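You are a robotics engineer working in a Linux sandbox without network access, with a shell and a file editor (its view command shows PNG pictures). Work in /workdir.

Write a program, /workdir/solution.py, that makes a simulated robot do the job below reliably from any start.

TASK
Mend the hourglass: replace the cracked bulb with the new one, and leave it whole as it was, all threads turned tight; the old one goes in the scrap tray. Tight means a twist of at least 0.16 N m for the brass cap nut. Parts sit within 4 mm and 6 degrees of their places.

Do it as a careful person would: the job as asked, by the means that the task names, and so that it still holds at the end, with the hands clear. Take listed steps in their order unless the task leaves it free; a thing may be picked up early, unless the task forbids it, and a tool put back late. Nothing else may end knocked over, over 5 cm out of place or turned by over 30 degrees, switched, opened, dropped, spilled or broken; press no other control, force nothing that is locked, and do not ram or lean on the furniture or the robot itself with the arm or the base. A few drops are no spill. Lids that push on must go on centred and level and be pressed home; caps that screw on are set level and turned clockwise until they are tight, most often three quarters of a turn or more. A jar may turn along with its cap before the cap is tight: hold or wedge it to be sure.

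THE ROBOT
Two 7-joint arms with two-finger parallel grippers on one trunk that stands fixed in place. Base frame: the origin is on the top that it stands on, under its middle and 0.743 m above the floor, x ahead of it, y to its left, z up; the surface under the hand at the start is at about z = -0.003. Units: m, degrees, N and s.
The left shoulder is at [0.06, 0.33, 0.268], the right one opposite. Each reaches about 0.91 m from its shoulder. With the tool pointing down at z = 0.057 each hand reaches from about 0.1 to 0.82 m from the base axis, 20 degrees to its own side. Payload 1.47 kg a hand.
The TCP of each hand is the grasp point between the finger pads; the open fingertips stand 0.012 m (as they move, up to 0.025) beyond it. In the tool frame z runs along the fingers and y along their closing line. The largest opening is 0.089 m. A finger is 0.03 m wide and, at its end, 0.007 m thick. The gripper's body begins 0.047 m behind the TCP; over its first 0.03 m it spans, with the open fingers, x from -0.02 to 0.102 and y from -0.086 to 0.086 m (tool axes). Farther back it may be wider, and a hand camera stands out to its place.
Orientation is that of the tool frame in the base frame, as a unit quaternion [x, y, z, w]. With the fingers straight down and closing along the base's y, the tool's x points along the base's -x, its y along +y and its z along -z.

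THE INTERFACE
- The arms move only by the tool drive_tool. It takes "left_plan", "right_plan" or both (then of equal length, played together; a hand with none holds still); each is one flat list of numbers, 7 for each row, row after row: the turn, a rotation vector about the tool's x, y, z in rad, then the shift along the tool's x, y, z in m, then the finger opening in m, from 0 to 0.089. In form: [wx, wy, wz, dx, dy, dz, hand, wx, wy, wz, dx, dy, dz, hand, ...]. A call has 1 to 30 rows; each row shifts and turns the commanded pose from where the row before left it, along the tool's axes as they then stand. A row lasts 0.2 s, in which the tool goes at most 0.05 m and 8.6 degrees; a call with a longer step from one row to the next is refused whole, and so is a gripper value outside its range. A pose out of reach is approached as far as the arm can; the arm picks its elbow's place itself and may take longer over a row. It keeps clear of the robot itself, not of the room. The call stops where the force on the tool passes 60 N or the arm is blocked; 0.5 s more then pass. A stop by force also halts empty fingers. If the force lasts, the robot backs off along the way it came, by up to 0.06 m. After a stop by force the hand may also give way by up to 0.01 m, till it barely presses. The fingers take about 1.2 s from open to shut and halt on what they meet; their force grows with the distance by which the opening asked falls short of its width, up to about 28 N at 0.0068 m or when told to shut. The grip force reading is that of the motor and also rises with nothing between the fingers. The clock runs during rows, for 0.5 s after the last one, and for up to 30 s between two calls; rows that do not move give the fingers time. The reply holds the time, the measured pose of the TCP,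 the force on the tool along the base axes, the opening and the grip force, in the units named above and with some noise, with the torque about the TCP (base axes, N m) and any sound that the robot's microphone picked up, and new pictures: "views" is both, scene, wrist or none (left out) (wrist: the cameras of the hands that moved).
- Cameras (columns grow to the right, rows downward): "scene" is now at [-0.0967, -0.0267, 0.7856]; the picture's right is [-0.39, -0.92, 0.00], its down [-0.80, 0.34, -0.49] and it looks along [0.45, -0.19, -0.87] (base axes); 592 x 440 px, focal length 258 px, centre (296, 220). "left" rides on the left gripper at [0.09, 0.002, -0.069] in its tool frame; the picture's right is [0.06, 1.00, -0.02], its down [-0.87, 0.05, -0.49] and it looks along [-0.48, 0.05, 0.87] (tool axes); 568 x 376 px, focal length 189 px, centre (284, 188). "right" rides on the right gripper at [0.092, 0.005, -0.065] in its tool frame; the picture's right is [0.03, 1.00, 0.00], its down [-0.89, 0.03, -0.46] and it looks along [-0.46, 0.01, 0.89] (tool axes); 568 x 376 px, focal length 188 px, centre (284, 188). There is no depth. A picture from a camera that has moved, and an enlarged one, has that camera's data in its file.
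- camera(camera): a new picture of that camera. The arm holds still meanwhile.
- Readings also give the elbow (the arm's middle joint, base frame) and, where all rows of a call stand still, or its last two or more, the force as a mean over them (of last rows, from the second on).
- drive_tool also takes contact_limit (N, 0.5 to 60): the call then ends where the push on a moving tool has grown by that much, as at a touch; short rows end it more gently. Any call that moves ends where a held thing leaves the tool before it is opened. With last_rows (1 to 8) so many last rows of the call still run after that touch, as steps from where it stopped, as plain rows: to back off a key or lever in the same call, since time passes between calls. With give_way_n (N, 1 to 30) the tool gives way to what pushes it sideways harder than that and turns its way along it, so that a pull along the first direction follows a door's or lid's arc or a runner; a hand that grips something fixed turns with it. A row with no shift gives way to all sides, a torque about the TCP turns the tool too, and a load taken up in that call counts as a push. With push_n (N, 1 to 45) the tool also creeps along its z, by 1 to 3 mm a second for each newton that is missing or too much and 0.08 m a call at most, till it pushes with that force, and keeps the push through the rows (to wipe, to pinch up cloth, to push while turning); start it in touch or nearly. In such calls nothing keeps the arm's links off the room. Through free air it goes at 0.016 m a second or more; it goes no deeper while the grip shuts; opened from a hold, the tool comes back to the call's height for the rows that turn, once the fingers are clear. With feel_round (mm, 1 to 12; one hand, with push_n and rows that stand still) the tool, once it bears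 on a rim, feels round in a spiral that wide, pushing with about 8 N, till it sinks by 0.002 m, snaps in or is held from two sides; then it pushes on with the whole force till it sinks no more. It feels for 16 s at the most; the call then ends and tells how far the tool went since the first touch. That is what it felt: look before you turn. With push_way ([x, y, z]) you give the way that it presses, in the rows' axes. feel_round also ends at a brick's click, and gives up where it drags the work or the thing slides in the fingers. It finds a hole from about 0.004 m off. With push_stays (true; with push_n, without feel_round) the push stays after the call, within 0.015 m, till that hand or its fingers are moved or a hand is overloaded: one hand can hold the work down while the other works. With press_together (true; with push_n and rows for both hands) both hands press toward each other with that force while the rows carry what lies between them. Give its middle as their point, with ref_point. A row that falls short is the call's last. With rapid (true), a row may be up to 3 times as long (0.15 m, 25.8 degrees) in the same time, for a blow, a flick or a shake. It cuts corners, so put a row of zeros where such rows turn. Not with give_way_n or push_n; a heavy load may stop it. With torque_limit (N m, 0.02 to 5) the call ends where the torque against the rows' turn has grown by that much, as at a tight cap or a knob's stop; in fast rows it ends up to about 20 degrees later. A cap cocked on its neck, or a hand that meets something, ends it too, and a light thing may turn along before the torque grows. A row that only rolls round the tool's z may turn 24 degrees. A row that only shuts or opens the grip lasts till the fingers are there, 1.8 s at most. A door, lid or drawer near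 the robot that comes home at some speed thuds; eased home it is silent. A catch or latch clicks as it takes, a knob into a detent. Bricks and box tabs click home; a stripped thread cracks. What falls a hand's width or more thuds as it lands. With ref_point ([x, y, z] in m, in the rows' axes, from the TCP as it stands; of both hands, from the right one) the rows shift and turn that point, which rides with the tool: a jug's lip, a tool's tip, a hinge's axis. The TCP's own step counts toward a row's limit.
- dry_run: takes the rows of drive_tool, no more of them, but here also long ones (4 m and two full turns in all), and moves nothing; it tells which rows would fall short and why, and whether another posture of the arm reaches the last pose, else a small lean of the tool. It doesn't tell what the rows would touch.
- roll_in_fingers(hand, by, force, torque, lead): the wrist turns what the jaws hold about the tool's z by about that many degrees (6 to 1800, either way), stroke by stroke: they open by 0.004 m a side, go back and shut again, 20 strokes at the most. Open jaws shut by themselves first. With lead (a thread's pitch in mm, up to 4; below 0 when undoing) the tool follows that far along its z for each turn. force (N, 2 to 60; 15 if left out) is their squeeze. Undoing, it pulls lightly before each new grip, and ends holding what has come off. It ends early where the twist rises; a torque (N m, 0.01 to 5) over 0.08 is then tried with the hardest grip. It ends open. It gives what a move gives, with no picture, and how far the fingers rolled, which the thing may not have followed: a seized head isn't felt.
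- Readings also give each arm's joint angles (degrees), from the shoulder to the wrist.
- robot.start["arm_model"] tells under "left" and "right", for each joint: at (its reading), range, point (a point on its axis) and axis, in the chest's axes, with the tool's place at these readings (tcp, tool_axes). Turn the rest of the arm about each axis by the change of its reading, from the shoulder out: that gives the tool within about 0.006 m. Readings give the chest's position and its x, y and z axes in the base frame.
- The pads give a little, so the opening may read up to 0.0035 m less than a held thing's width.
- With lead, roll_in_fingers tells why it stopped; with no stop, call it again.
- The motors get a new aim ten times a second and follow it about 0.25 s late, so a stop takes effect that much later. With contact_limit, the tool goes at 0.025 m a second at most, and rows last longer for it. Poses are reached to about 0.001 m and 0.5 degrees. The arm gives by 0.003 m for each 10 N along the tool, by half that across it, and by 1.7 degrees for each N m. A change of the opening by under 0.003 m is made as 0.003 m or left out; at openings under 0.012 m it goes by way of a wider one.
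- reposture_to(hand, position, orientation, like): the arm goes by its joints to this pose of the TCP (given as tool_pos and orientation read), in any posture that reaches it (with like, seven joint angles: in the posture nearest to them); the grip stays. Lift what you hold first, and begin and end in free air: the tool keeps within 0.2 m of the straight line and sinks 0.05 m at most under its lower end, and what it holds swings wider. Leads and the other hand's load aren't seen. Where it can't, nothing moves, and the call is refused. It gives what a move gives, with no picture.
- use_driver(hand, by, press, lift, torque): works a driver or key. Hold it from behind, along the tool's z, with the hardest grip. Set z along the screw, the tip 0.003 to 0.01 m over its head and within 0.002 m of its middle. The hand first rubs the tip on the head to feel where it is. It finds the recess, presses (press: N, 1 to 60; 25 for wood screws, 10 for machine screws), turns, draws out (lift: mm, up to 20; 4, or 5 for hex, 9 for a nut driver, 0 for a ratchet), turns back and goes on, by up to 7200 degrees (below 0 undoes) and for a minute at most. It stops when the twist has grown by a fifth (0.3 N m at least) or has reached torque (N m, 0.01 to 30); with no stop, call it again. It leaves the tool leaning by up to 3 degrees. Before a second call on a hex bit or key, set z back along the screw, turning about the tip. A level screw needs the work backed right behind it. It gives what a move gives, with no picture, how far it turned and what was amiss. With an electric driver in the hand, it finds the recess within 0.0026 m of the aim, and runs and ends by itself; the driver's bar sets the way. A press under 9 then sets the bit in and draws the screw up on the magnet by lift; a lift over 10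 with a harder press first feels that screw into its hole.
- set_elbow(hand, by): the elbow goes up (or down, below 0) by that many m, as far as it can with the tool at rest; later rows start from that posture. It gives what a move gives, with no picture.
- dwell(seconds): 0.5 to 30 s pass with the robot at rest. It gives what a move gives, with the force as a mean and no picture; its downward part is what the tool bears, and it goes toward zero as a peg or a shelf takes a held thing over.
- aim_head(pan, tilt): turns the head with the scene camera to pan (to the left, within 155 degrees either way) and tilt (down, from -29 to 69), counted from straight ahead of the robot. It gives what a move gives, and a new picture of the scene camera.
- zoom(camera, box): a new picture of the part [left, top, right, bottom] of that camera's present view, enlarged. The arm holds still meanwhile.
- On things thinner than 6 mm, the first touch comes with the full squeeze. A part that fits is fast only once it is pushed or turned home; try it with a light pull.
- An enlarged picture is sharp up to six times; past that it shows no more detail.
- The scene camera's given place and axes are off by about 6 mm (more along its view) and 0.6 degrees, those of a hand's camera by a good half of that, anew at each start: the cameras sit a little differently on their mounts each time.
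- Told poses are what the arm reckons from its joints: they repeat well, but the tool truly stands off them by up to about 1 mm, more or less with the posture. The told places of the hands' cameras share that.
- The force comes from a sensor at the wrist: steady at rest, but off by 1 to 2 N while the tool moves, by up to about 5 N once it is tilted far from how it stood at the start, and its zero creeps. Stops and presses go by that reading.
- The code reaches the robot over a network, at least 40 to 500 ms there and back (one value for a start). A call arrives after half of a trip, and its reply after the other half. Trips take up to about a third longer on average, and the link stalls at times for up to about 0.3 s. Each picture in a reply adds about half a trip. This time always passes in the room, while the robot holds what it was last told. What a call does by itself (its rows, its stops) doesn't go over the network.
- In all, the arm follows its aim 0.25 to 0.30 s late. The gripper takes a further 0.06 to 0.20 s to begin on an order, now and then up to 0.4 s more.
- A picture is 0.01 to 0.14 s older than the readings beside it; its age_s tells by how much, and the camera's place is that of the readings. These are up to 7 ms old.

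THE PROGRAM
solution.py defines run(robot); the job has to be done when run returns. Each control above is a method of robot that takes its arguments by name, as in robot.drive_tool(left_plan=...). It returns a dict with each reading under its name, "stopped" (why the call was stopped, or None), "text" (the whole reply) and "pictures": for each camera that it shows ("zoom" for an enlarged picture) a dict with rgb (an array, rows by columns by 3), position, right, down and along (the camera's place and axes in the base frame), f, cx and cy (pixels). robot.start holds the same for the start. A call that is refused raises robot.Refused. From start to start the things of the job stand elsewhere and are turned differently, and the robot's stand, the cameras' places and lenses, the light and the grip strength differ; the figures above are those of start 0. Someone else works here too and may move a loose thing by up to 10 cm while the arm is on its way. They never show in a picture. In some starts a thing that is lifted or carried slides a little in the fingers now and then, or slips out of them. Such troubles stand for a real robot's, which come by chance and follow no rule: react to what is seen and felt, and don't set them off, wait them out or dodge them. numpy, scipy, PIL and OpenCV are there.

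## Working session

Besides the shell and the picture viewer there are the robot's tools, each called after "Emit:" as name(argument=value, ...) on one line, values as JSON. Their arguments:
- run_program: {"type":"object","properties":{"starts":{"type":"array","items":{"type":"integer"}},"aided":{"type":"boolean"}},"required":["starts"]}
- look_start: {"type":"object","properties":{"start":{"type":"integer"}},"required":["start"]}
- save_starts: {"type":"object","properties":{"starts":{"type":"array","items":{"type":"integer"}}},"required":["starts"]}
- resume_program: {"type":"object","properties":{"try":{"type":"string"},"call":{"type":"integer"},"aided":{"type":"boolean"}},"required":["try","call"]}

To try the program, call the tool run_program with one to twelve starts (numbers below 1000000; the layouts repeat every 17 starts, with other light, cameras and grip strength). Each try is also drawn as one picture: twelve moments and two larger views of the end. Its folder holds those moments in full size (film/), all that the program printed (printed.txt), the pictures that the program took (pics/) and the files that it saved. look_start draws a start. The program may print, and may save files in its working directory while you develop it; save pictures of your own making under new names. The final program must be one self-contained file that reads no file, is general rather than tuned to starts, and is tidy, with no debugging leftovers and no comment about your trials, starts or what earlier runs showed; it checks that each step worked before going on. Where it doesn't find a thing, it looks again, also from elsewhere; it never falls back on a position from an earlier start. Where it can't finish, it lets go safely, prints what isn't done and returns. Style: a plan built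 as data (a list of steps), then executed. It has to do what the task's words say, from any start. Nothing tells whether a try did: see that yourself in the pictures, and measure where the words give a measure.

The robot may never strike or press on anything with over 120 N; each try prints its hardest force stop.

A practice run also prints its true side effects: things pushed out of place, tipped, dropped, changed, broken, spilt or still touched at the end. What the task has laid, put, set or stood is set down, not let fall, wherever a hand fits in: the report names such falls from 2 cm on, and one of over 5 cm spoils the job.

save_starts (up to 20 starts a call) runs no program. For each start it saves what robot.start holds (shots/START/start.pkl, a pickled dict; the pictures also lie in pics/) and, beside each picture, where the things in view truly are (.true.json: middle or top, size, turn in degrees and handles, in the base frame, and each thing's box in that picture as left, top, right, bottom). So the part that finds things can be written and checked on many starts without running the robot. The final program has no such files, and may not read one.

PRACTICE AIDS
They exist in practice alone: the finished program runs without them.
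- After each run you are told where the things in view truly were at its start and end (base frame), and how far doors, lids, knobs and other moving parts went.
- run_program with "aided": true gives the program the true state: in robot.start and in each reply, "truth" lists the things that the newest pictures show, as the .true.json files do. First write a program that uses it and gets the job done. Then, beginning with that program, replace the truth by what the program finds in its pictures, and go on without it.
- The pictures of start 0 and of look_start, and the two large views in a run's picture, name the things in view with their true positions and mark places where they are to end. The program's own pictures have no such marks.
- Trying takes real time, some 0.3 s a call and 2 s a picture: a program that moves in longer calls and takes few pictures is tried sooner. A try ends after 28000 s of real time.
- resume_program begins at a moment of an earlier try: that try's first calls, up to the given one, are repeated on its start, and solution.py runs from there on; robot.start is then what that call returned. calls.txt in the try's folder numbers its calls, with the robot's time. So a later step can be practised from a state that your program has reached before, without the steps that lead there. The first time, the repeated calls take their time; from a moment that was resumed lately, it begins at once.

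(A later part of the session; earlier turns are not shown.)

```bash
cd /workdir; cat dev/p8_steps*
```

```text
# ---------------------------------------------------------------- getting ready

def survey(bench):
    """Find everything on the table roughly, with both hands' cameras and the head's."""
    arms = sorted((bench.worker, bench.helper), key=lambda arm: abs(arm.position[1]))
    for arm in arms:
        arm.rise(CEILING)
        arm.reposture(LOOKOUT)
    bench.overview = [bench.link.scene_view(), *(arm.view() for arm in arms)]
    for swing in (0, 40, 20):
        for arm in arms if swing else ():
            arm.reposture(LOOKOUT + swing * np.eye(7)[0])
            bench.overview.append(arm.view())
            arm.reposture(LOOKOUT)
        for thing in bench.things.values():
            thing.pose = None
        if all([bench.spot(thing, bench.overview, grid(*thing.area, thing.step, bench.table))
                for thing in bench.on_table]):
            break
    for thing in (bench.stand, bench.new_bulb, bench.tray):
        if not thing.pose:
            raise Trouble(f'the {thing.name} is nowhere to be seen')
    strips = grid((0.2, -0.9), (0.5, 0.9), 0.02, bench.table).reshape(16, -1, 3)
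    table = strips[0, bench.bare(strips).mean(0) > 0.4, 1]
    walls = [drum(5.0, 2.0, at=(0.2, y)) for y in (table.min(initial=-0.4) - 5.1, table.max(initial=0.4) + 5.1)]
    bench.fixtures = np.vstack([MAST, *walls])


def move_efforts(bench, places, arm, other):
    """For each place, how awkward it is to bring the stand there and to have an arm work on it."""
    start = bench.stand.pose.origin
    way = start + np.array([0, 1 / 3, 2 / 3, 1])[:, None, None] * (places - start)
    spacing = gap(placed(bench.stand.bulk, way, 0), bench.bodies(bench.hourglass))
    radius, distance = apart(places, arm.shoulder), apart(places, start)
    wants = [0.25 - apart(places, other.shoulder), 0.27 - radius, radius - arm.reach(0.31) + 0.04,
             0.205 - apart(places, MAST[0]), 3 * (np.minimum(spacing[0], 0.04) - spacing.min(0))]
    unknown = (distance > STAND_RADIUS + 0.04) & ~bench.bare(places)
    return distance + 0.05 * (distance > MM) + 5 * np.maximum(wants, 0).sum(0) + unknown


def work_place(bench, arm, other):
    """The nearest place for the stand at which an arm has room to work, and how awkward that is."""
    places = around(bench.stand.pose.origin, 0.17, 0.01)
    effort = move_efforts(bench, places, arm, other)
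    stretch = sum(max(abs(apart(thing.pose.origin, arm.shoulder) - 0.42) - 0.22, 0)
                  for thing in (bench.new_bulb, bench.tray))
    return places[effort.argmin()], effort.min() + 20 * stretch + 0.1 * apart(bench.tray.pose.origin, arm.shoulder)


def choose_arms(bench):
    """Give the work to the arm that is better placed, and fold the other one out of its way."""
    pair = bench.worker, bench.helper
    bench.worker, bench.helper = min(pair, pair[::-1], key=lambda arms: work_place(bench, *arms)[1])
    helper = bench.helper
    work = np.vstack([drum(0.17, 0.7, at=thing.pose.origin) for thing in (bench.stand, bench.new_bulb, bench.tray)])

    def hindrance(joints):
        crowding = np.maximum(0.15 - gap(helper.chain.body(joints)[:, None], work), 0)
        return (helper.room_on_way(joints, bench.bodies()) < 0.02) + (crowding ** 2).sum() + 2e-5 * np.abs(joints).sum()

    helper.rest = min((np.array([turn, -20, swing - turn, 100, 0, 100, 0.0])
                       for turn in (0, 60, 115) for swing in (0, -25, -50)), key=hindrance)
    helper.reposture(helper.rest)


def calibrate(bench):
    """Find the stand's size and pose exactly, and with them how the hand's camera is mounted."""
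    arm, stand, plate = bench.worker, bench.stand, bench.plate
    if not (bench.seek(stand, 0.13) or bench.seek(stand, 0.35)):
        raise Trouble('the stand is nowhere to be seen')
    arm.mount_error = np.zeros(6)
    views = bench.views_from(stand.top + LOOK_HEIGHT * UP, 4, stand.pose.point(stand.detail[:, POINT]), 0.012)
    rough, poses = stand.pose, []
    places, sizes = around(rough.origin, 0.024, 2 * MM), np.arange(0.9, 1.11, 0.015) / rough.scale
    for view in views:
        stand.pose, _ = search([view], copies(plate.outline, plate.seat), rough, places, 2 * MM, sizes=sizes)
        poses.append(bench.match(stand, [view], 2 * MM, any_turn=True)[0])
    slopes = np.vstack([np.hstack([np.eye(3), -view.tool.axes[:, :2]]) for view in views] + [0.15 * np.eye(5)[3:]])
    tops = [pose.point(STUD_TOP * UP) for pose in poses]
    solution = np.linalg.lstsq(slopes, np.concatenate([*tops, (0, 0)]), rcond=None)[0]
    for view in views:
        view.correct([*solution[3:], 0, 0, 0, 0])
    yaw = heading(toward(3 * np.array([pose.yaw for pose in poses])).sum(0)) / 3
    pose = Pose(solution[:3], turned(yaw * UP), np.mean([pose.scale for pose in poses])).shifted(-STUD_TOP * UP)
    pose, score = fit(views, stand.detail, pose, z=8 * MM, yaw=2, scale=0.03, mount=(3 * MM, 3 * MM, 0, 0.4, 0.4, 0.4))
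    bench.place_stand(pose)
    if score < 0.35:
        raise Trouble('the top of the hourglass does not show clearly')

    knob = plate.top
    top = bench.touch(knob)
    table = bench.touch(at_height(bench.free_places(0.02, fingertip(0.0))[0], pose.origin[2] + top - knob[2]))
    scale = (top - table) / (PLATE_SEAT + KNOB_TOP)
    if abs(scale - pose.scale) > 0.05:
        raise Trouble('the hourglass does not feel as tall as it looks')
    camera = np.mean([(view.origin - knob) @ view.tool.axes for view in views], axis=0)
    arm.mount_error = views[0].error + np.pad((scale / pose.scale - 1) * camera + (knob[2] - top) * UP, (0, 3))
    bench.table, bench.home = table, Pose(at_height(pose.origin, table), pose.axes, scale)
    for thing in (stand, *bench.parts):
        thing.sizes = (scale,)
    bench.place_stand(bench.home)


def shift_stand(bench, goal):
    """Lift the whole hourglass a little by its knob and carry it to a pose."""
    arm, stand, plate = bench.worker, bench.stand, bench.plate
    drift = np.zeros(3)                # how far from its aim it comes down, as the hand sags under it
    for leeway in np.array([2.5, 3, 3.5, 5, 10]) * MM:
        way, turn = goal.origin - drift - stand.pose.origin, wrap(goal.yaw - stand.pose.yaw)
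        if apart(goal.origin, stand.pose.origin) < leeway and abs(turn) < 3:
            return
        arm.opening = plate.span + SLACK
        there = TWISTS + arm.azimuth(plate.grasp) + turn - arm.azimuth(plate.grasp + way)
        room = np.minimum(bench.twist_room(plate.grasp, bench.hourglass),
                          arm.room(plate.grasp + way, there, bench.obstacles(bench.hourglass)))
        askew = np.abs(toward(TWISTS + arm.azimuth(plate.grasp)) @ way)
        bench.reach_for(plate, bench.best_twist(np.minimum(room, 0.02) - 0.1 * askew - (np.abs(there) > TWISTS[-1])))
        arm.close_on(plate)
        start, held = arm.tool, stand.pose.seen_from(arm.tool)
        for share, lift, step in ((0, 0.02, 4 * MM), (1, 0.02, 8 * MM), (1, 0.0, 2 * MM)):
            hand = Pose(start.origin + share * way + lift * UP, turned(share * turn * UP) @ start.axes)
            if arm.play(arm.rows_through(arm.line(hand, step))):
                break
        bench.place_stand(arm.tool.carrying(held).upright(bench.table))
        aimed = stand.pose.origin
        bench.leave(plate)
        bench.find_stand()
        drift += 0.7 * np.clip(stand.pose.origin - aimed - drift, -0.01, 0.01)
    raise Trouble('the stand does not stay where it is put')


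def make_room(bench):
    """Where the stand is too close to the robot for the hand to turn over it, move it out."""
    pose = bench.stand.pose
    if apart(work_place(bench, bench.worker, bench.helper)[0], pose.origin) > MM:
        bench.seek(bench.new_bulb, 0.13)
        bench.find_stand()
        shift_stand(bench, Pose(work_place(bench, bench.worker, bench.helper)[0], pose.axes, pose.scale))


def put_back(bench):
    bench.find_stand()
    shift_stand(bench, bench.home)


# ---------------------------------------------------------------- nuts

SNUG, TIGHT, FIRM = 0.09, 0.18, 0.26   # twists in N m
LEAN = 50                              # how far from upright the hand that holds the stand leans
PECKS = np.vstack([np.zeros(3), ring(1.5 * MM, 0.0, 6)])


def stroke_range(bench, nut):
    """The widest range of twists through which the hand can turn over a nut's post."""
    seat = bench.stand.pose.point(nut.seat)
    free = bench.free_twists(seat + (nut.grip + fingertip(nut.span)) * UP, bench.hourglass)
    run = max(np.split(free, np.flatnonzero(np.diff(free) > 9) + 1), key=len)
    if len(run) < 5:
        raise Trouble(f'the hand has no room to turn the {nut.name}')
    return run[0], run[-1]


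def stroke(bench, nut, start, end, rate=ROW_ROLL, **options):
    """Grip a nut anew at one twist and turn it to another; tells whether the twist stopped it."""
    arm = bench.worker
    if arm.opening == 0.0:
        arm.play(arm.fingers(nut.span + SLACK) + arm.roll(start - arm.twist))
        seen = bench.glance(bench.stand, 0.01)
        if not seen:
            raise Trouble('the stand is no longer where it was seen')
        bench.place_stand(seen)
        arm.settle(arm.pose_for(nut.grasp, start))
    start = arm.twist
    stopped = arm.play(arm.fingers(0.0) + arm.roll(end - start, max((end - start) / 360 * PITCH, -nut.rise), rate),
                       **options)
    if not arm.pinches(nut):
        nut.mounted, nut.lost = False, True
        raise Trouble(f'the fingers lost the {nut.name}')
    nut.rise = float(np.clip(nut.rise + (arm.twist - start) / 360 * PITCH, 0, THREAD))
    bench.place_stand(bench.stand.pose)
    return 'torque' in (stopped or '')


def is_threaded(arm):
    """Tell by a light pull whether the nut in the fingers is on its thread."""
    return arm.creep(arm.position[2] + 0.012, 2.5, MM)


def take_off_nut(bench, nut):
    arm = bench.worker
    if not is_mounted(bench, nut):
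        return
    bench.find_stand()
    arm.opening = nut.span + SLACK
    low, high = stroke_range(bench, nut)
    bench.reach_for(nut, low)
    for _ in range(int(3600 / (high - low))):
        stroke(bench, nut, low, high)
        if nut.rise > THREAD * 0.6 and not is_threaded(arm):
            nut.pose = nut.pose.upright(nut.pose.origin[2] + arm.position[2] - nut.grasp[2])
            arm.carry(nut)
            return lay_aside(bench)
    raise Trouble(f'the {nut.name} does not come off')


def start_nut(bench, nut):
    """Set a nut on its stud and turn it till the thread takes it."""
    arm = bench.worker
    bench.pick(nut)
    low, high = stroke_range(bench, nut)
    for peck in PECKS:
        if -3 * MM < bench.lower(bench.stand.pose.point(nut.seat) + THREAD * UP + peck, high, 0.017) < 5 * MM:
            arm.play([arm.row(shift=(0, 0, MM))] + arm.roll(low - high, (low - high) / 360 * PITCH))
            if is_threaded(arm):
                arm.load, nut.mounted, nut.rise = None, True, THREAD - PITCH / 2
                return bench.place_stand(bench.stand.pose)
    raise Trouble(f'the {nut.name} does not take the thread')


def screw_on_nut(bench, nut):
    arm = bench.worker
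    bench.find_stand()
    mounted = is_mounted(bench, nut)
    arm.opening = nut.span + SLACK
    low, high = stroke_range(bench, nut)
    if mounted:
        bench.reach_for(nut, high)
    else:
        start_nut(bench, nut)
    stopped = False
    for _ in range(int(3600 / (high - low)) + 4):
        rate = 4 if stopped else ROW_ROLL if nut.rise > 1.5 * MM else 16
        stopped = stroke(bench, nut, min(high, low + 60) if stopped else high, low, rate, torque_limit=SNUG)
        if stopped and rate == 4:
            nut.rise = 0.0
            bench.leave(nut)
            return check_seated(bench, nut)
    raise Trouble(f'the {nut.name} does not run down')


def hold_poses(bench, pose):
    """Ways for the helper to lean its fingertips on the base of the stand in that pose, best first."""
    helper, worker = bench.helper, bench.worker
    worker.opening = bench.nuts[0].span + SLACK
    grasps = [pose.point(nut.seat) + (nut.grip + fingertip(nut.span)) * UP for nut in bench.nuts]
    things = bench.bodies(bench.hourglass)
    fixed = np.vstack([things, worker.body[:-5]])
    crowd = np.vstack([things, drum(STAND_RADIUS * pose.scale, bench.plate.top[2], at=pose.origin)])
    options = []
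    for middle, aside, side in product((60, 180, 300), range(-56, 57, 16), (-90, 90)):
        out = pose.yaw + middle + aside
        along, across = -np.sin(np.radians(LEAN)) * toward(out) - np.cos(np.radians(LEAN)) * UP, toward(out + side)
        axes = np.column_stack([across, np.cross(along, across), along])
        near = pose.point(0.05 * toward(middle) + BASE_TOP * UP) + 0.013 * UP - fingertip(0) * along
        way = [Pose(near + 0.05 * toward(out) + rise * UP, axes) for rise in (0.22, 0.03)] + [Pose(near, axes)]
        swing = helper.azimuth(near - 0.25 * along) * helper.chain.spindles[0, 2]
        seeds = [np.array([swing, 0, 0, 140, bend, 55, roll]) for bend in (-55, 0, 55) for roll in range(-120, 121, 60)]
        nearest = max(seeds, key=lambda seed: (helper.chain.forward(seed)[0].axes * axes).sum())
        low = helper.chain.solve(way[-1], nearest)
        high = None if low is None else helper.chain.solve(way[0], low)
        if high is None or low[3] > 168 or abs(low[2]) > 60:
            continue
        body = helper.chain.body(low)[3:]
        room = min(gap(body, fixed), gap(body[-6:], helper.body[:1]), helper.room_on_way(high, crowd),
                   *(np.percentile(worker.room(grasp, TWISTS, body), 65) for grasp in grasps))
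        if room > CLEARANCE / 2:
            options.append((min(room, 0.06) - 2e-4 * abs(aside) - 2e-3 * max(low[3] - 155, 0), high, way))
    return [option[1:] for option in sorted(options, key=lambda option: -option[0])]


def turn_to_helper(bench):
    """Turn the stand, and move it if need be, till the helper can get at its base."""
    pose = bench.stand.pose
    places = around(pose.origin, 0.09, 0.03)
    efforts = move_efforts(bench, places, bench.worker, bench.helper)
    for place, turn in product(places[np.argsort(efforts)[:14]], (30, -30, 60)):
        goal = Pose(place, turned(turn * UP) @ pose.axes, pose.scale)
        if len(hold_poses(bench, goal)) > 1:
            return shift_stand(bench, goal)


def step_back(bench):
    arm = bench.worker
    bench.go(arm.chain.forward(LOOKOUT)[0].origin, 0)


def hold_stand(bench):
    """Press the stand down on the table with the other hand, so that it cannot turn along."""
    helper = bench.helper
    release_stand(bench)
    bench.find_stand()
    options = hold_poses(bench, bench.stand.pose)
    step_back(bench)
    helper.play(helper.fingers(0.0))
    for joints, way in options[:6]:
        try:
            helper.reposture(joints)
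        except Trouble:
            continue
        if helper.can_follow(way[1:]):
            bench.way_out = way[1::-1]
            helper.move(helper.line(way[1], 0.025))
            helper.move(helper.line(way[2], 0.015))
            helper.creep(way[2].origin[2] - 0.016, 3, 2 * MM)
            idle = helper.reading('force')[2]
            helper.play([helper.row()] * 5, push_n=20, push_way=-UP @ helper.tool.axes, push_stays=True)
            if helper.reading('force')[2] - idle < 10:
                raise Trouble('the fingers do not bear on the base')
            return
        helper.reposture(helper.rest)
    bench.find_stand()
    turn_to_helper(bench)
    raise Trouble('the other hand does not get to the base')


def release_stand(bench):
    helper = bench.helper
    if bench.way_out:
        step_back(bench)
        with suppress(Trouble):
            helper.move(helper.line(Pose(helper.position + 0.025 * UP, helper.tool.axes), 4 * MM))
        while bench.way_out:
            helper.move(helper.line(bench.way_out[0], 0.025))
            bench.way_out.pop(0)
        helper.reposture(helper.rest)


def tighten_nut(bench, nut):
    """Turn a seated nut on slowly, well past the twist asked for, and test it with a new grip."""
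    arm = bench.worker
    arm.opening = nut.span + SLACK
    low, high = stroke_range(bench, nut)
    middle, half = (low + high) / 2, min((high - low) / 2, 45)
    bench.go(nut.grasp + 0.04 * UP, middle + half)
    bench.place_stand(bench.glance(bench.stand, 0.02) or bench.stand.pose)
    bench.reach_for(nut, middle + half)
    for attempt in range(12):
        firm = stroke(bench, nut, middle + half, middle - half, 4, torque_limit=FIRM)
        if (firm or attempt % 3 == 2) and stroke(bench, nut, middle + half / 2, middle - half, 4, torque_limit=TIGHT):
            arm.play(arm.roll(-8, rate=4))
            return bench.leave(nut)
    raise Trouble(f'the {nut.name} does not get tight')


# ---------------------------------------------------------------- loose parts

def take_off(bench, part):
    if is_mounted(bench, part):
        bench.find_stand()
        bench.pick(part)
        lay_aside(bench)


def find_tray(bench):
    if not (bench.seek(bench.tray, 0.13) or bench.seek(bench.tray, 0.35)):
        raise Trouble('the scrap tray is nowhere to be seen')


def scrap(bench, bulb):
    """Stand the cracked bulb in the tray or, where it has fallen over, lay it there lengthwise."""
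    arm, tray = bench.worker, bench.tray
    find_tray(bench)
    floor = tray.pose.point(4 * MM * UP)
    if bulb.mounted:
        bench.find_stand()
    else:
        locate(bench, bulb)
    if is_handy(bench, bulb):
        bench.pick(bulb)
    else:
        gather(bench, bulb)
    if not bulb.askew:
        bench.set_down(floor, [tray])
    elif not any(lay_down(bench, floor, twist, 0.0)
                 for twist in sorted(arm.twist_for(floor, tray.pose.yaw + np.array([0, 180])), key=abs)):
        raise Trouble(f'the hand does not get the {bulb.name} over the scrap tray')


def check_scrapped(bench, bulb):
    find_tray(bench)
    locate(bench, bulb)
    if (np.abs((bulb.middle - bench.tray.pose.origin) @ bench.tray.pose.axes)[:2] > (0.055, 0.028)).any():
        scrap(bench, bulb)
        raise Trouble(f'the {bulb.name} does not stay in the scrap tray')


def check_seated(bench, part):
    """See that a part that was just put in sits in its place."""
    seat = bench.stand.pose.point(part.seat)
    pose = bench.measure(part)
    if pose is None:
        raise Trouble(f'the {part.name} does not show in its place')
    if part in bench.nuts:
        part.rise = max(pose.origin[2] - seat[2], 0.0) * (pose.origin[2] - seat[2] > 2 * MM)
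        seated = not part.rise
    else:
        part.pose = pose
        seated = part.mounted = apart(pose.origin, seat) < 3 * MM and abs(pose.origin[2] - seat[2]) < 3 * MM
    if not seated:
        raise Trouble(f'the {part.name} does not sit in its place')


def plate_twist(bench):
    """A twist for picking up the plate that leaves the hand room to turn its holes onto the studs."""
    arm, stand, plate = bench.worker, bench.stand, bench.plate
    over = stand.pose.point(plate.seat) + 0.04 * UP
    there = arm.twist_for(over, TWISTS + arm.azimuth(plate.grasp) + stand.pose.yaw - plate.pose.yaw)
    room = np.minimum(bench.twist_room(plate.grasp, [plate]),
                      arm.room(over, there, bench.obstacles([plate, *bench.hourglass])))
    return bench.best_twist(room - (np.abs(there) > 136))


def put_in(bench, part):
    """Fetch the new bulb, the collar or the plate and let it down into its place."""
    arm, stand = bench.worker, bench.stand
    if not part.mounted and (part.lost or not is_handy(bench, part)):
        retrieve(bench, part)
    bench.find_stand()
    seat = stand.pose.point(part.seat)
    if part is bench.collar and not part.mounted:
        seat = at_height((bench.measure(bench.new_bulb) or stand.pose).origin, seat[2])
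    if part is bench.new_bulb and not part.mounted:
        bench.seek(part, 0.13)
    if is_mounted(bench, part):
        return check_seated(bench, part)
    keyed = part is bench.plate
    bench.pick(part, plate_twist(bench) if keyed else None)
    for peck in PECKS:
        twist = arm.twist_for(seat, arm.tool.yaw + stand.pose.yaw - part.pose.yaw) if keyed else bench.frame_twist()
        if -6 * MM < bench.lower(seat + peck, twist, stand.top[2] + 0.013 - seat[2], 7 if keyed else 4) < 3 * MM:
            arm.let_go()
            part.mounted = True
            bench.leave(part)
            return check_seated(bench, part)
    raise Trouble(f'the {part.name} does not go into its place')


# ---------------------------------------------------------------- the plan

@dataclass(frozen=True)
class Step:
    words: str
    action: callable
    thing: str = None
    needed: bool = True                # whether the job ends where this step fails

    def __str__(self):
        return self.words.format(self.thing)


ATTEMPTS = 6

PLAN = [
    Step('look over the table', survey),
    Step('choose the working arm', choose_arms),
    Step('measure the hourglass', calibrate),
    Step('make room to work', make_room, needed=False),
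    *(Step('take off the {}', take_off_nut, name) for name in NUT_NAMES),
    Step('take off the {}', take_off, 'top plate'),
    Step('take off the {}', take_off, 'cork collar'),
    Step('put the {} in the scrap tray', scrap, 'cracked bulb'),
    Step('see that the {} stays in the tray', check_scrapped, 'cracked bulb', needed=False),
    Step('put in the {}', put_in, 'new bulb'),
    Step('put on the {}', put_in, 'cork collar'),
    Step('put on the {}', put_in, 'top plate'),
    *(Step('screw on the {}', screw_on_nut, name) for name in NUT_NAMES),
    Step('hold the stand', hold_stand, needed=False),
    *(Step('tighten the {}', tighten_nut, name, needed=False) for name in NUT_NAMES),
    Step('let go of the stand', release_stand),
    Step('put the hourglass back in its place', put_back, needed=False),
    Step('take the hands away', step_back),
]

RETREAT = [
    Step('free the working hand', free_hand),
    Step('let down what it still holds', let_down),
    Step('let go of the stand', release_stand),
    Step('take the hands away', step_back),
]


def perform(bench, step):
    """Try a step several times, with the hand freed in between; gives the last trouble, or None."""
    things = [bench.things[step.thing]] if step.thing else []
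    trouble = None
    bench.worker.barred.clear()
    for _ in range(ATTEMPTS):
        try:
            if trouble:
                free_hand(bench)
            step.action(bench, *things)
            return None
        except Exception as latest:    # whatever goes wrong, the hands still have to let go safely
            trouble = latest
    return trouble


def run(robot):
    bench, undone = Bench(robot), []
    for index, step in enumerate(PLAN):
        trouble = perform(bench, step)
        if trouble:
            print(f'Could not {step}, because {trouble}.')
            undone += PLAN[index:] if step.needed else [step]
            for way_out in RETREAT if step.needed else RETREAT[:2]:
                perform(bench, way_out)
            if step.needed:
                break
    print('Not done: ' + '; '.join(map(str, undone)) + '.' if undone else 'The hourglass is mended.')
```

```bash
cd /workdir; cat dev/p6_bench*
```

```text
# ---------------------------------------------------------------- finding and handling things

NUT_NAMES = 'first cap nut', 'second cap nut', 'third cap nut'
LOOK_HEIGHT = 0.075
STAND_ROOM = 0.16                      # kept free around the stand, which creeps while its nuts are turned
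SLACK = 0.013                          # how much wider than a thing the fingers open


class Bench:
    """The two arms and what is known of the table."""

    def __init__(self, robot):
        self.link = Link(robot)
        self.worker, self.helper = Arm(self.link, 'left'), Arm(self.link, 'right')
        self.stand, self.tray, self.plate, self.collar = make_stand(), make_tray(), make_plate(), make_collar()
        self.old_bulb, self.new_bulb = make_bulb('cracked bulb', True), make_bulb('new bulb', False)
        self.nuts = [make_nut(name, post) for name, post in zip(NUT_NAMES, POSTS)]
        self.parts = [*self.nuts, self.plate, self.collar, self.old_bulb, self.new_bulb]
        self.on_table = [make_leaflet(), self.tray, self.stand, self.new_bulb, make_cork_rest(), make_plant()]
        self.things = {thing.name: thing for thing in self.on_table + self.parts}
        self.table = -3 * MM
        self.fixtures = MAST
        self.overview = []             # views of the whole table
        self.home = None               # where the stand was found
        self.way_out = []              # the helper's way back from the stand

    # ---- room

    @property
    def hourglass(self):
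        return [self.stand, *(part for part in self.parts if part.mounted)]

    def bodies(self, besides=(), exact=False):
        known = [thing for thing in self.things.values() if thing.pose and not thing.lost]
        return np.vstack([self.fixtures, *(thing.body(thing.pose, exact) for thing in known
                                           if thing not in (*besides, self.worker.load))])

    def obstacles(self, besides=(), exact=False):
        """What the working hand has to keep clear of."""
        return np.vstack([self.bodies(besides, exact), self.helper.body, *self.worker.barred,
                          drum(0.085, 0.6, at=self.worker.shoulder)])

    def bare(self, points):
        return np.any([view.shows(WOOD, points)[0] for view in self.overview], axis=0)

    def twist_room(self, point, besides=()):
        """For each of the TWISTS, the room that the working hand has at a point."""
        return self.worker.room(point, TWISTS, self.obstacles(besides))

    def free_twists(self, point, besides=()):
        room = self.twist_room(point, besides)
        return TWISTS[room >= min(CLEARANCE, room.max() - 3 * MM)]

    def best_twist(self, room, liking=0.0):
        return TWISTS[np.argmax(np.minimum(room, 0.04) - 5e-5 * np.abs(TWISTS - liking))]

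    def go(self, point, twist):
        if not self.worker.load:
            self.straighten()
        self.worker.travel(point, twist, self.obstacles())

    def straighten(self):
        self.worker.straighten(self.bodies())

    def look_from(self, point, twist, *subject):
        """A picture from a place, or from as near to it as the hand gets."""
        arm = self.worker
        with suppress(Trouble):
            self.go(point + max(FOLDED + 0.02 - apart(point, arm.shoulder), 0) * toward(arm.azimuth(point)), twist)
        return arm.view(*subject)

    def place_stand(self, pose):
        """Note where the stand is, with all that is mounted in it, and what it looks like now."""
        self.stand.pose = pose
        for part in self.hourglass[1:]:
            part.pose = pose.shifted(part.seat + part.rise * UP)
        if self.plate.mounted:
            bare_post = np.vstack([STUD, copies(HOLE, self.plate.seat)])
            self.stand.outline = np.vstack([BASE, copies(RIM, self.plate.seat)])
            self.stand.detail = np.vstack([copies(self.plate.outline, self.plate.seat), *(
                copies(NUT, nut.seat + nut.rise * UP) if nut.mounted else copies(bare_post, post)
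                for nut, post in zip(self.nuts, POSTS))])
        else:
            self.stand.outline = BASE
            self.stand.detail = np.vstack([BASE, copies(np.vstack([STUD, LEDGE, PILLAR]), POSTS)])

    def note(self, thing, pose):
        if thing is self.stand:
            self.place_stand(pose)
        else:
            thing.pose = pose

    # ---- finding

    def spot(self, thing, views, places):
        """Pick a thing out in wide views, at one of the places; tells whether it was there."""
        taken = np.vstack([self.bodies(self.hourglass if thing is self.stand else [thing, self.old_bulb]),
                           self.worker.body[:1], self.helper.body[:1]])
        places = places[gap(placed(drum(0.012, 0.01), places, 0), taken) > 0]
        guess = (thing.pose or Pose(np.zeros(3), np.eye(3))).upright(self.table)
        sizes = np.array(thing.sizes) / guess.scale
        pose, score = search(views, thing.outline, guess, places, thing.step, thing.turns, sizes, thing.colours)
        if score > thing.sure:
            self.note(thing, pose)
        return score > thing.sure

    def views_from(self, point, count, points, margin):
        """Pictures of the points from a place above them, with the hand's camera on as many sides."""
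        arm = self.worker
        places = point + np.arange(0, max(0.3 - point[2], MM), 0.02)[:, None] * UP
        rooms = np.array([np.median(self.twist_room(place)) for place in places])
        point = places[np.argmax(rooms >= min(CLEARANCE, rooms.max() - 3 * MM))]
        free = self.free_twists(point)
        cameras = point + 0.09 * toward(arm.azimuth(point) + free) + 0.07 * UP
        sights = np.linspace(at_height(point, points[:, 2].max()), cameras, 20)[4:]
        hidden = gap(placed(drum(0.01, 0.0), sights, 0), self.bodies()).min(0) < 0
        choices = [[np.abs(wrap(free - first - 360 * k / count)).argmin() for k in range(count)] for first in free]
        choice = min(choices, key=lambda i: np.linalg.norm(toward(free[i]).sum(0)) + hidden[i].sum()
                     + 0.001 * abs(free[i[0]] - arm.twist) + 0.002 * np.abs(free[i]).max())
        twists = sorted(free[choice], reverse=bool(arm.twist > free[choice].mean()))
        return [self.look_from(point, twist, points, margin) for twist in twists]

    def lookouts(self, middle):
        """Two places and twists, far apart, from which the hand's camera looks at a point from aside."""
        arm = self.worker
        offsets, sides = np.array(list(product((0.05, 0.11, 0.17, 0.25), range(0, 360, 15)))).T
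        points = middle + offsets[:, None] * toward(sides)
        twists = np.clip(arm.twist_for(points, sides), TWISTS[0], TWISTS[-1])
        radii = apart(points, arm.shoulder)
        wants = [0.24 - radii, radii - arm.reach(middle[2]) + 0.03, 0.07 - arm.room(points, twists, self.obstacles()),
                 (0.25 - apart(points, self.helper.shoulder)) / 3]
        effort = np.abs(offsets - 0.11) + 1e-4 * np.abs(twists) + 10 * np.maximum(wants, 0).sum(0)
        pairs = effort + effort[:, None] + 0.001 * np.maximum(120 - np.abs(wrap(sides - sides[:, None])), 0)
        chosen = sorted(np.unravel_index(pairs.argmin(), pairs.shape), key=lambda i: abs(twists[i] - arm.twist))
        return [(points[i], twists[i]) for i in chosen]

    def wide_views(self, middle):
        """Two pictures of the table around a point, from high above."""
        self.worker.rise(0.25)
        self.worker.opening = 0.088
        return [self.look_from(*lookout) for lookout in self.lookouts(at_height(middle, self.table + 0.3))]

    def seek(self, thing, reach):
        """Look for a thing that stands on the table within reach of where it was."""
        middle = at_height(thing.pose.origin, self.table)
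        return self.spot(thing, self.wide_views(middle), around(middle, reach, thing.step))

    def match(self, thing, views, margin, any_turn=False):
        """Fit a thing that lies within a margin of its noted pose; gives the pose and the match."""
        pose, keyed = thing.pose, thing in (self.stand, self.plate)
        turns = range(-60, 60, 4) if any_turn else range(-28, 29, 4)
        pose, _ = search(views, thing.detail, pose, around(pose.origin, margin, 2 * MM), 2 * MM,
                         turns if keyed else (0,))
        pose, _ = search(views, thing.detail, pose, around(pose.origin, 3 * MM, MM), MM,
                         range(-3, 4) if keyed else (0,))
        return fit(views, thing.detail, pose, z=2 * MM * (len(views) > 1), yaw=2.0 * keyed)

    def measure(self, thing, margin=0.012, any_turn=False):
        """The exact pose of a thing from two close views, or None where it isn't about as noted."""
        self.place_stand(self.stand.pose)
        self.worker.opening = max(self.worker.opening, 0.05)
        views = self.views_from(at_height(thing.top, self.skyline(thing) + LOOK_HEIGHT), 2,
                                thing.pose.point(thing.detail[:, POINT]), margin)
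        pose, score = self.match(thing, views, margin, any_turn)
        return pose if score > (0.2 if thing is self.stand else 0.33) else None

    def glance(self, thing, margin):
        """The pose of a thing as the hand's camera sees it from where it is, or None."""
        pose, score = self.match(thing, [self.worker.view(thing.pose.point(thing.detail[:, POINT]), margin)], margin)
        return pose if score > 0.25 else None

    def slide(self):
        """Note how the load has slid down and turned in the fingers; gives how far down."""
        arm, thing = self.worker, self.worker.load
        shifts = np.arange(max(thing.grip - thing.height, -0.024), 4 * MM, MM)[:, None] * UP
        noted, keyed = thing.pose, thing is self.plate
        view = arm.view(np.vstack(noted.point(thing.detail[:, POINT]) + shifts[[0, -1], None]), 5 * MM)
        pose, _ = search([view], thing.detail, noted, noted.origin + shifts, MM, range(-16, 17) if keyed else (0,))
        pose, score = fit([view], thing.detail, pose, xy=0.6 * MM, z=2 * MM, tilt=1.5, yaw=2.0 * keyed)
        if score < 0.3:
            return 0.0
        slide, turn = noted.origin[2] - pose.origin[2], wrap(noted.yaw - pose.yaw)
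        arm.held = Pose(arm.held.origin + slide * UP, turned(turn * UP) @ arm.held.axes, noted.scale)
        arm.track_load()
        return slide

    def confirm(self, thing, any_turn=False):
        """Tell whether a thing stands about where it is noted, and note its exact pose."""
        pose = self.measure(thing, 0.02 if thing is self.stand else 0.012, any_turn)
        if pose:
            self.note(thing, pose.upright(thing.pose.origin[2]))
        return pose is not None

    def find_stand(self):
        stand = self.stand
        if not (self.confirm(stand)
                or any(self.seek(stand, reach) and self.confirm(stand, True) for reach in (0.13, 0.13, 0.35))):
            raise Trouble('the stand is nowhere to be seen')

    # ---- handling

    def skyline(self, thing, origin=None):
        """The height over which the fingertips are clear of a thing and of a frame around it."""
        framed = apart(thing.pose.origin if origin is None else origin, self.stand.pose.origin) < STAND_RADIUS
        return max(other.top[2] for other in [thing, *(self.hourglass if framed else ())])

    def frame_twist(self):
        """A twist at which the open fingers fit between the pillars."""
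        arm, point = self.worker, self.stand.pose.point(0.14 * UP)
        twists = arm.twist_for(point, self.stand.pose.yaw + np.array([60, 180, 300]))
        twists = twists[np.abs(twists) <= TWISTS[-1]]
        room = arm.room(point, twists, self.obstacles(self.hourglass))
        return twists[np.argmax(np.minimum(room, 0.04) - 5e-5 * np.abs(twists))]

    def reach_for(self, thing, twist):
        """Bring the open fingers down around a thing."""
        arm = self.worker
        goal = arm.pose_for(thing.grasp, twist)
        self.go(at_height(goal.origin, self.skyline(thing) + 0.032), twist)
        arm.settle(Pose(at_height(goal.origin, arm.position[2]), goal.axes))
        whole = self.stand if thing.mounted and self.plate.mounted else thing
        seen = self.glance(whole, 6 * MM)
        if not seen or apart(seen.origin, whole.pose.origin) > 4 * MM:
            raise Trouble(f'the {thing.name} is no longer where it was seen')
        if arm.creep(goal.origin[2], 3, 4 * MM) and arm.position[2] > goal.origin[2] + 1.5 * MM:
            if not thing.mounted:
                arm.bar(goal)
            raise Trouble(f'something is in the way of the fingers at the {thing.name}')
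        arm.settle(goal)

    def pick(self, thing, twist=None):
        """Take a thing whose pose is known, and lift it clear of its place."""
        arm = self.worker
        framed = self.skyline(thing) > thing.top[2]
        arm.opening = thing.span + SLACK
        if twist is None:
            besides = self.hourglass if thing.mounted else [thing]
            twist = self.frame_twist() if framed else self.best_twist(self.twist_room(thing.grasp, besides))
        self.reach_for(thing, twist)
        arm.close_on(thing)
        if thing is self.plate:
            view = arm.view(thing.pose.point(thing.detail[:, POINT]), 5 * MM)
            places = around(thing.pose.origin, 2 * MM, MM)
            pose, _ = search([view], thing.detail, thing.pose, places, MM, range(-16, 17))
            thing.pose = Pose(thing.pose.origin, fit([view], thing.detail, pose, yaw=2.0)[0].axes, pose.scale)
        arm.carry(thing)
        if arm.creep(arm.position[2] + 0.021, 7, 3 * MM):
            arm.let_go()
            raise Trouble(f'the {thing.name} does not come up')

    def lower(self, origin, twist, above, push=2.5):
        """Carry the load over a place and let it down till it bears; gives how far over the place."""
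        arm = self.worker
        axes = arm.pose_for(origin, twist).axes
        goal = Pose(origin - axes @ arm.held.origin, axes)
        if apart(arm.position, goal.origin) < 8 * MM:
            arm.rise(goal.origin[2] + above)
        self.go(goal.origin + above * UP, arm.twist_for(goal.origin, goal.yaw))
        near = Pose(goal.origin + min(above, 0.035) * UP, axes)
        if above <= 0.035 or not arm.creep(near.origin[2], 3, 5 * MM):
            arm.settle(near)
            arm.creep(goal.origin[2] - 0.012, push, 1.5 * MM)
        over = arm.position[2] - goal.origin[2]
        return over - self.slide() if over > 2 * MM else over

    def leave(self, thing):
        """Open the fingers and draw them up clear of a thing."""
        self.worker.let_go()
        self.worker.rise(self.skyline(thing) + 0.04)

    def set_down(self, origin, besides=()):
        arm, thing = self.worker, self.worker.load
        twist = self.best_twist(self.twist_room(origin + arm.held.origin[2] * UP, besides))
        if not -7 * MM < self.lower(origin, twist, 0.02) < (0.025 if thing.lost else 0.011):
            self.fixtures, thing.lost = np.vstack([self.fixtures, drum(0.02, 0.02, at=origin)]), True
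            raise Trouble(f'the {thing.name} finds no level footing')
        arm.let_go()
        thing.pose = thing.pose.upright(origin[2])
        self.leave(thing)

    def free_places(self, radius, height):
        """Places on bare table with room for a thing and for the hand at a height over it, best first."""
        arm, obstacles = self.worker, self.obstacles()
        places = grid(*WORK_AREA, 0.015, self.table)
        places = places[np.abs(apart(places, arm.shoulder) - 0.43) < 0.16]
        places = places[self.bare(places[:, None] + ring(radius + 0.02, 0.0, 12)).mean(1) > 0.8]
        if not len(places):
            raise Trouble('there is no bare table in reach')
        room = np.array([arm.room(places + height * UP, twist, obstacles) for twist in TWISTS[::4]])
        wants = [max(0.06 - radius, 0.03) - gap(placed(drum(radius, height), places, 0), obstacles),
                 np.maximum(CLEARANCE - room, 0).mean(0) / 2, 0.02 - room.max(0),
                 STAND_ROOM - apart(places, self.stand.pose.origin),
                 (0.22 - apart(places, MAST[0])) / 2, 0.25 - apart(places, self.helper.shoulder)]
        return places[np.argsort(apart(places, self.stand.pose.origin) + 20 * np.maximum(wants, 0).sum(0))]

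    def touch(self, point):
        """The height at which the shut fingers meet a surface that is near a point."""
        arm = self.worker
        arm.play(arm.fingers(0.0))
        self.go(point + 0.045 * UP, self.best_twist(self.twist_room(point + 0.045 * UP), arm.twist))
        if not arm.creep(point[2] + 0.006, 2, 2 * MM):
            raise Trouble('the fingers meet nothing where a surface was seen')
        height = arm.position[2] - fingertip(0.0)
        arm.rise(point[2] + 0.05)
        return height
```

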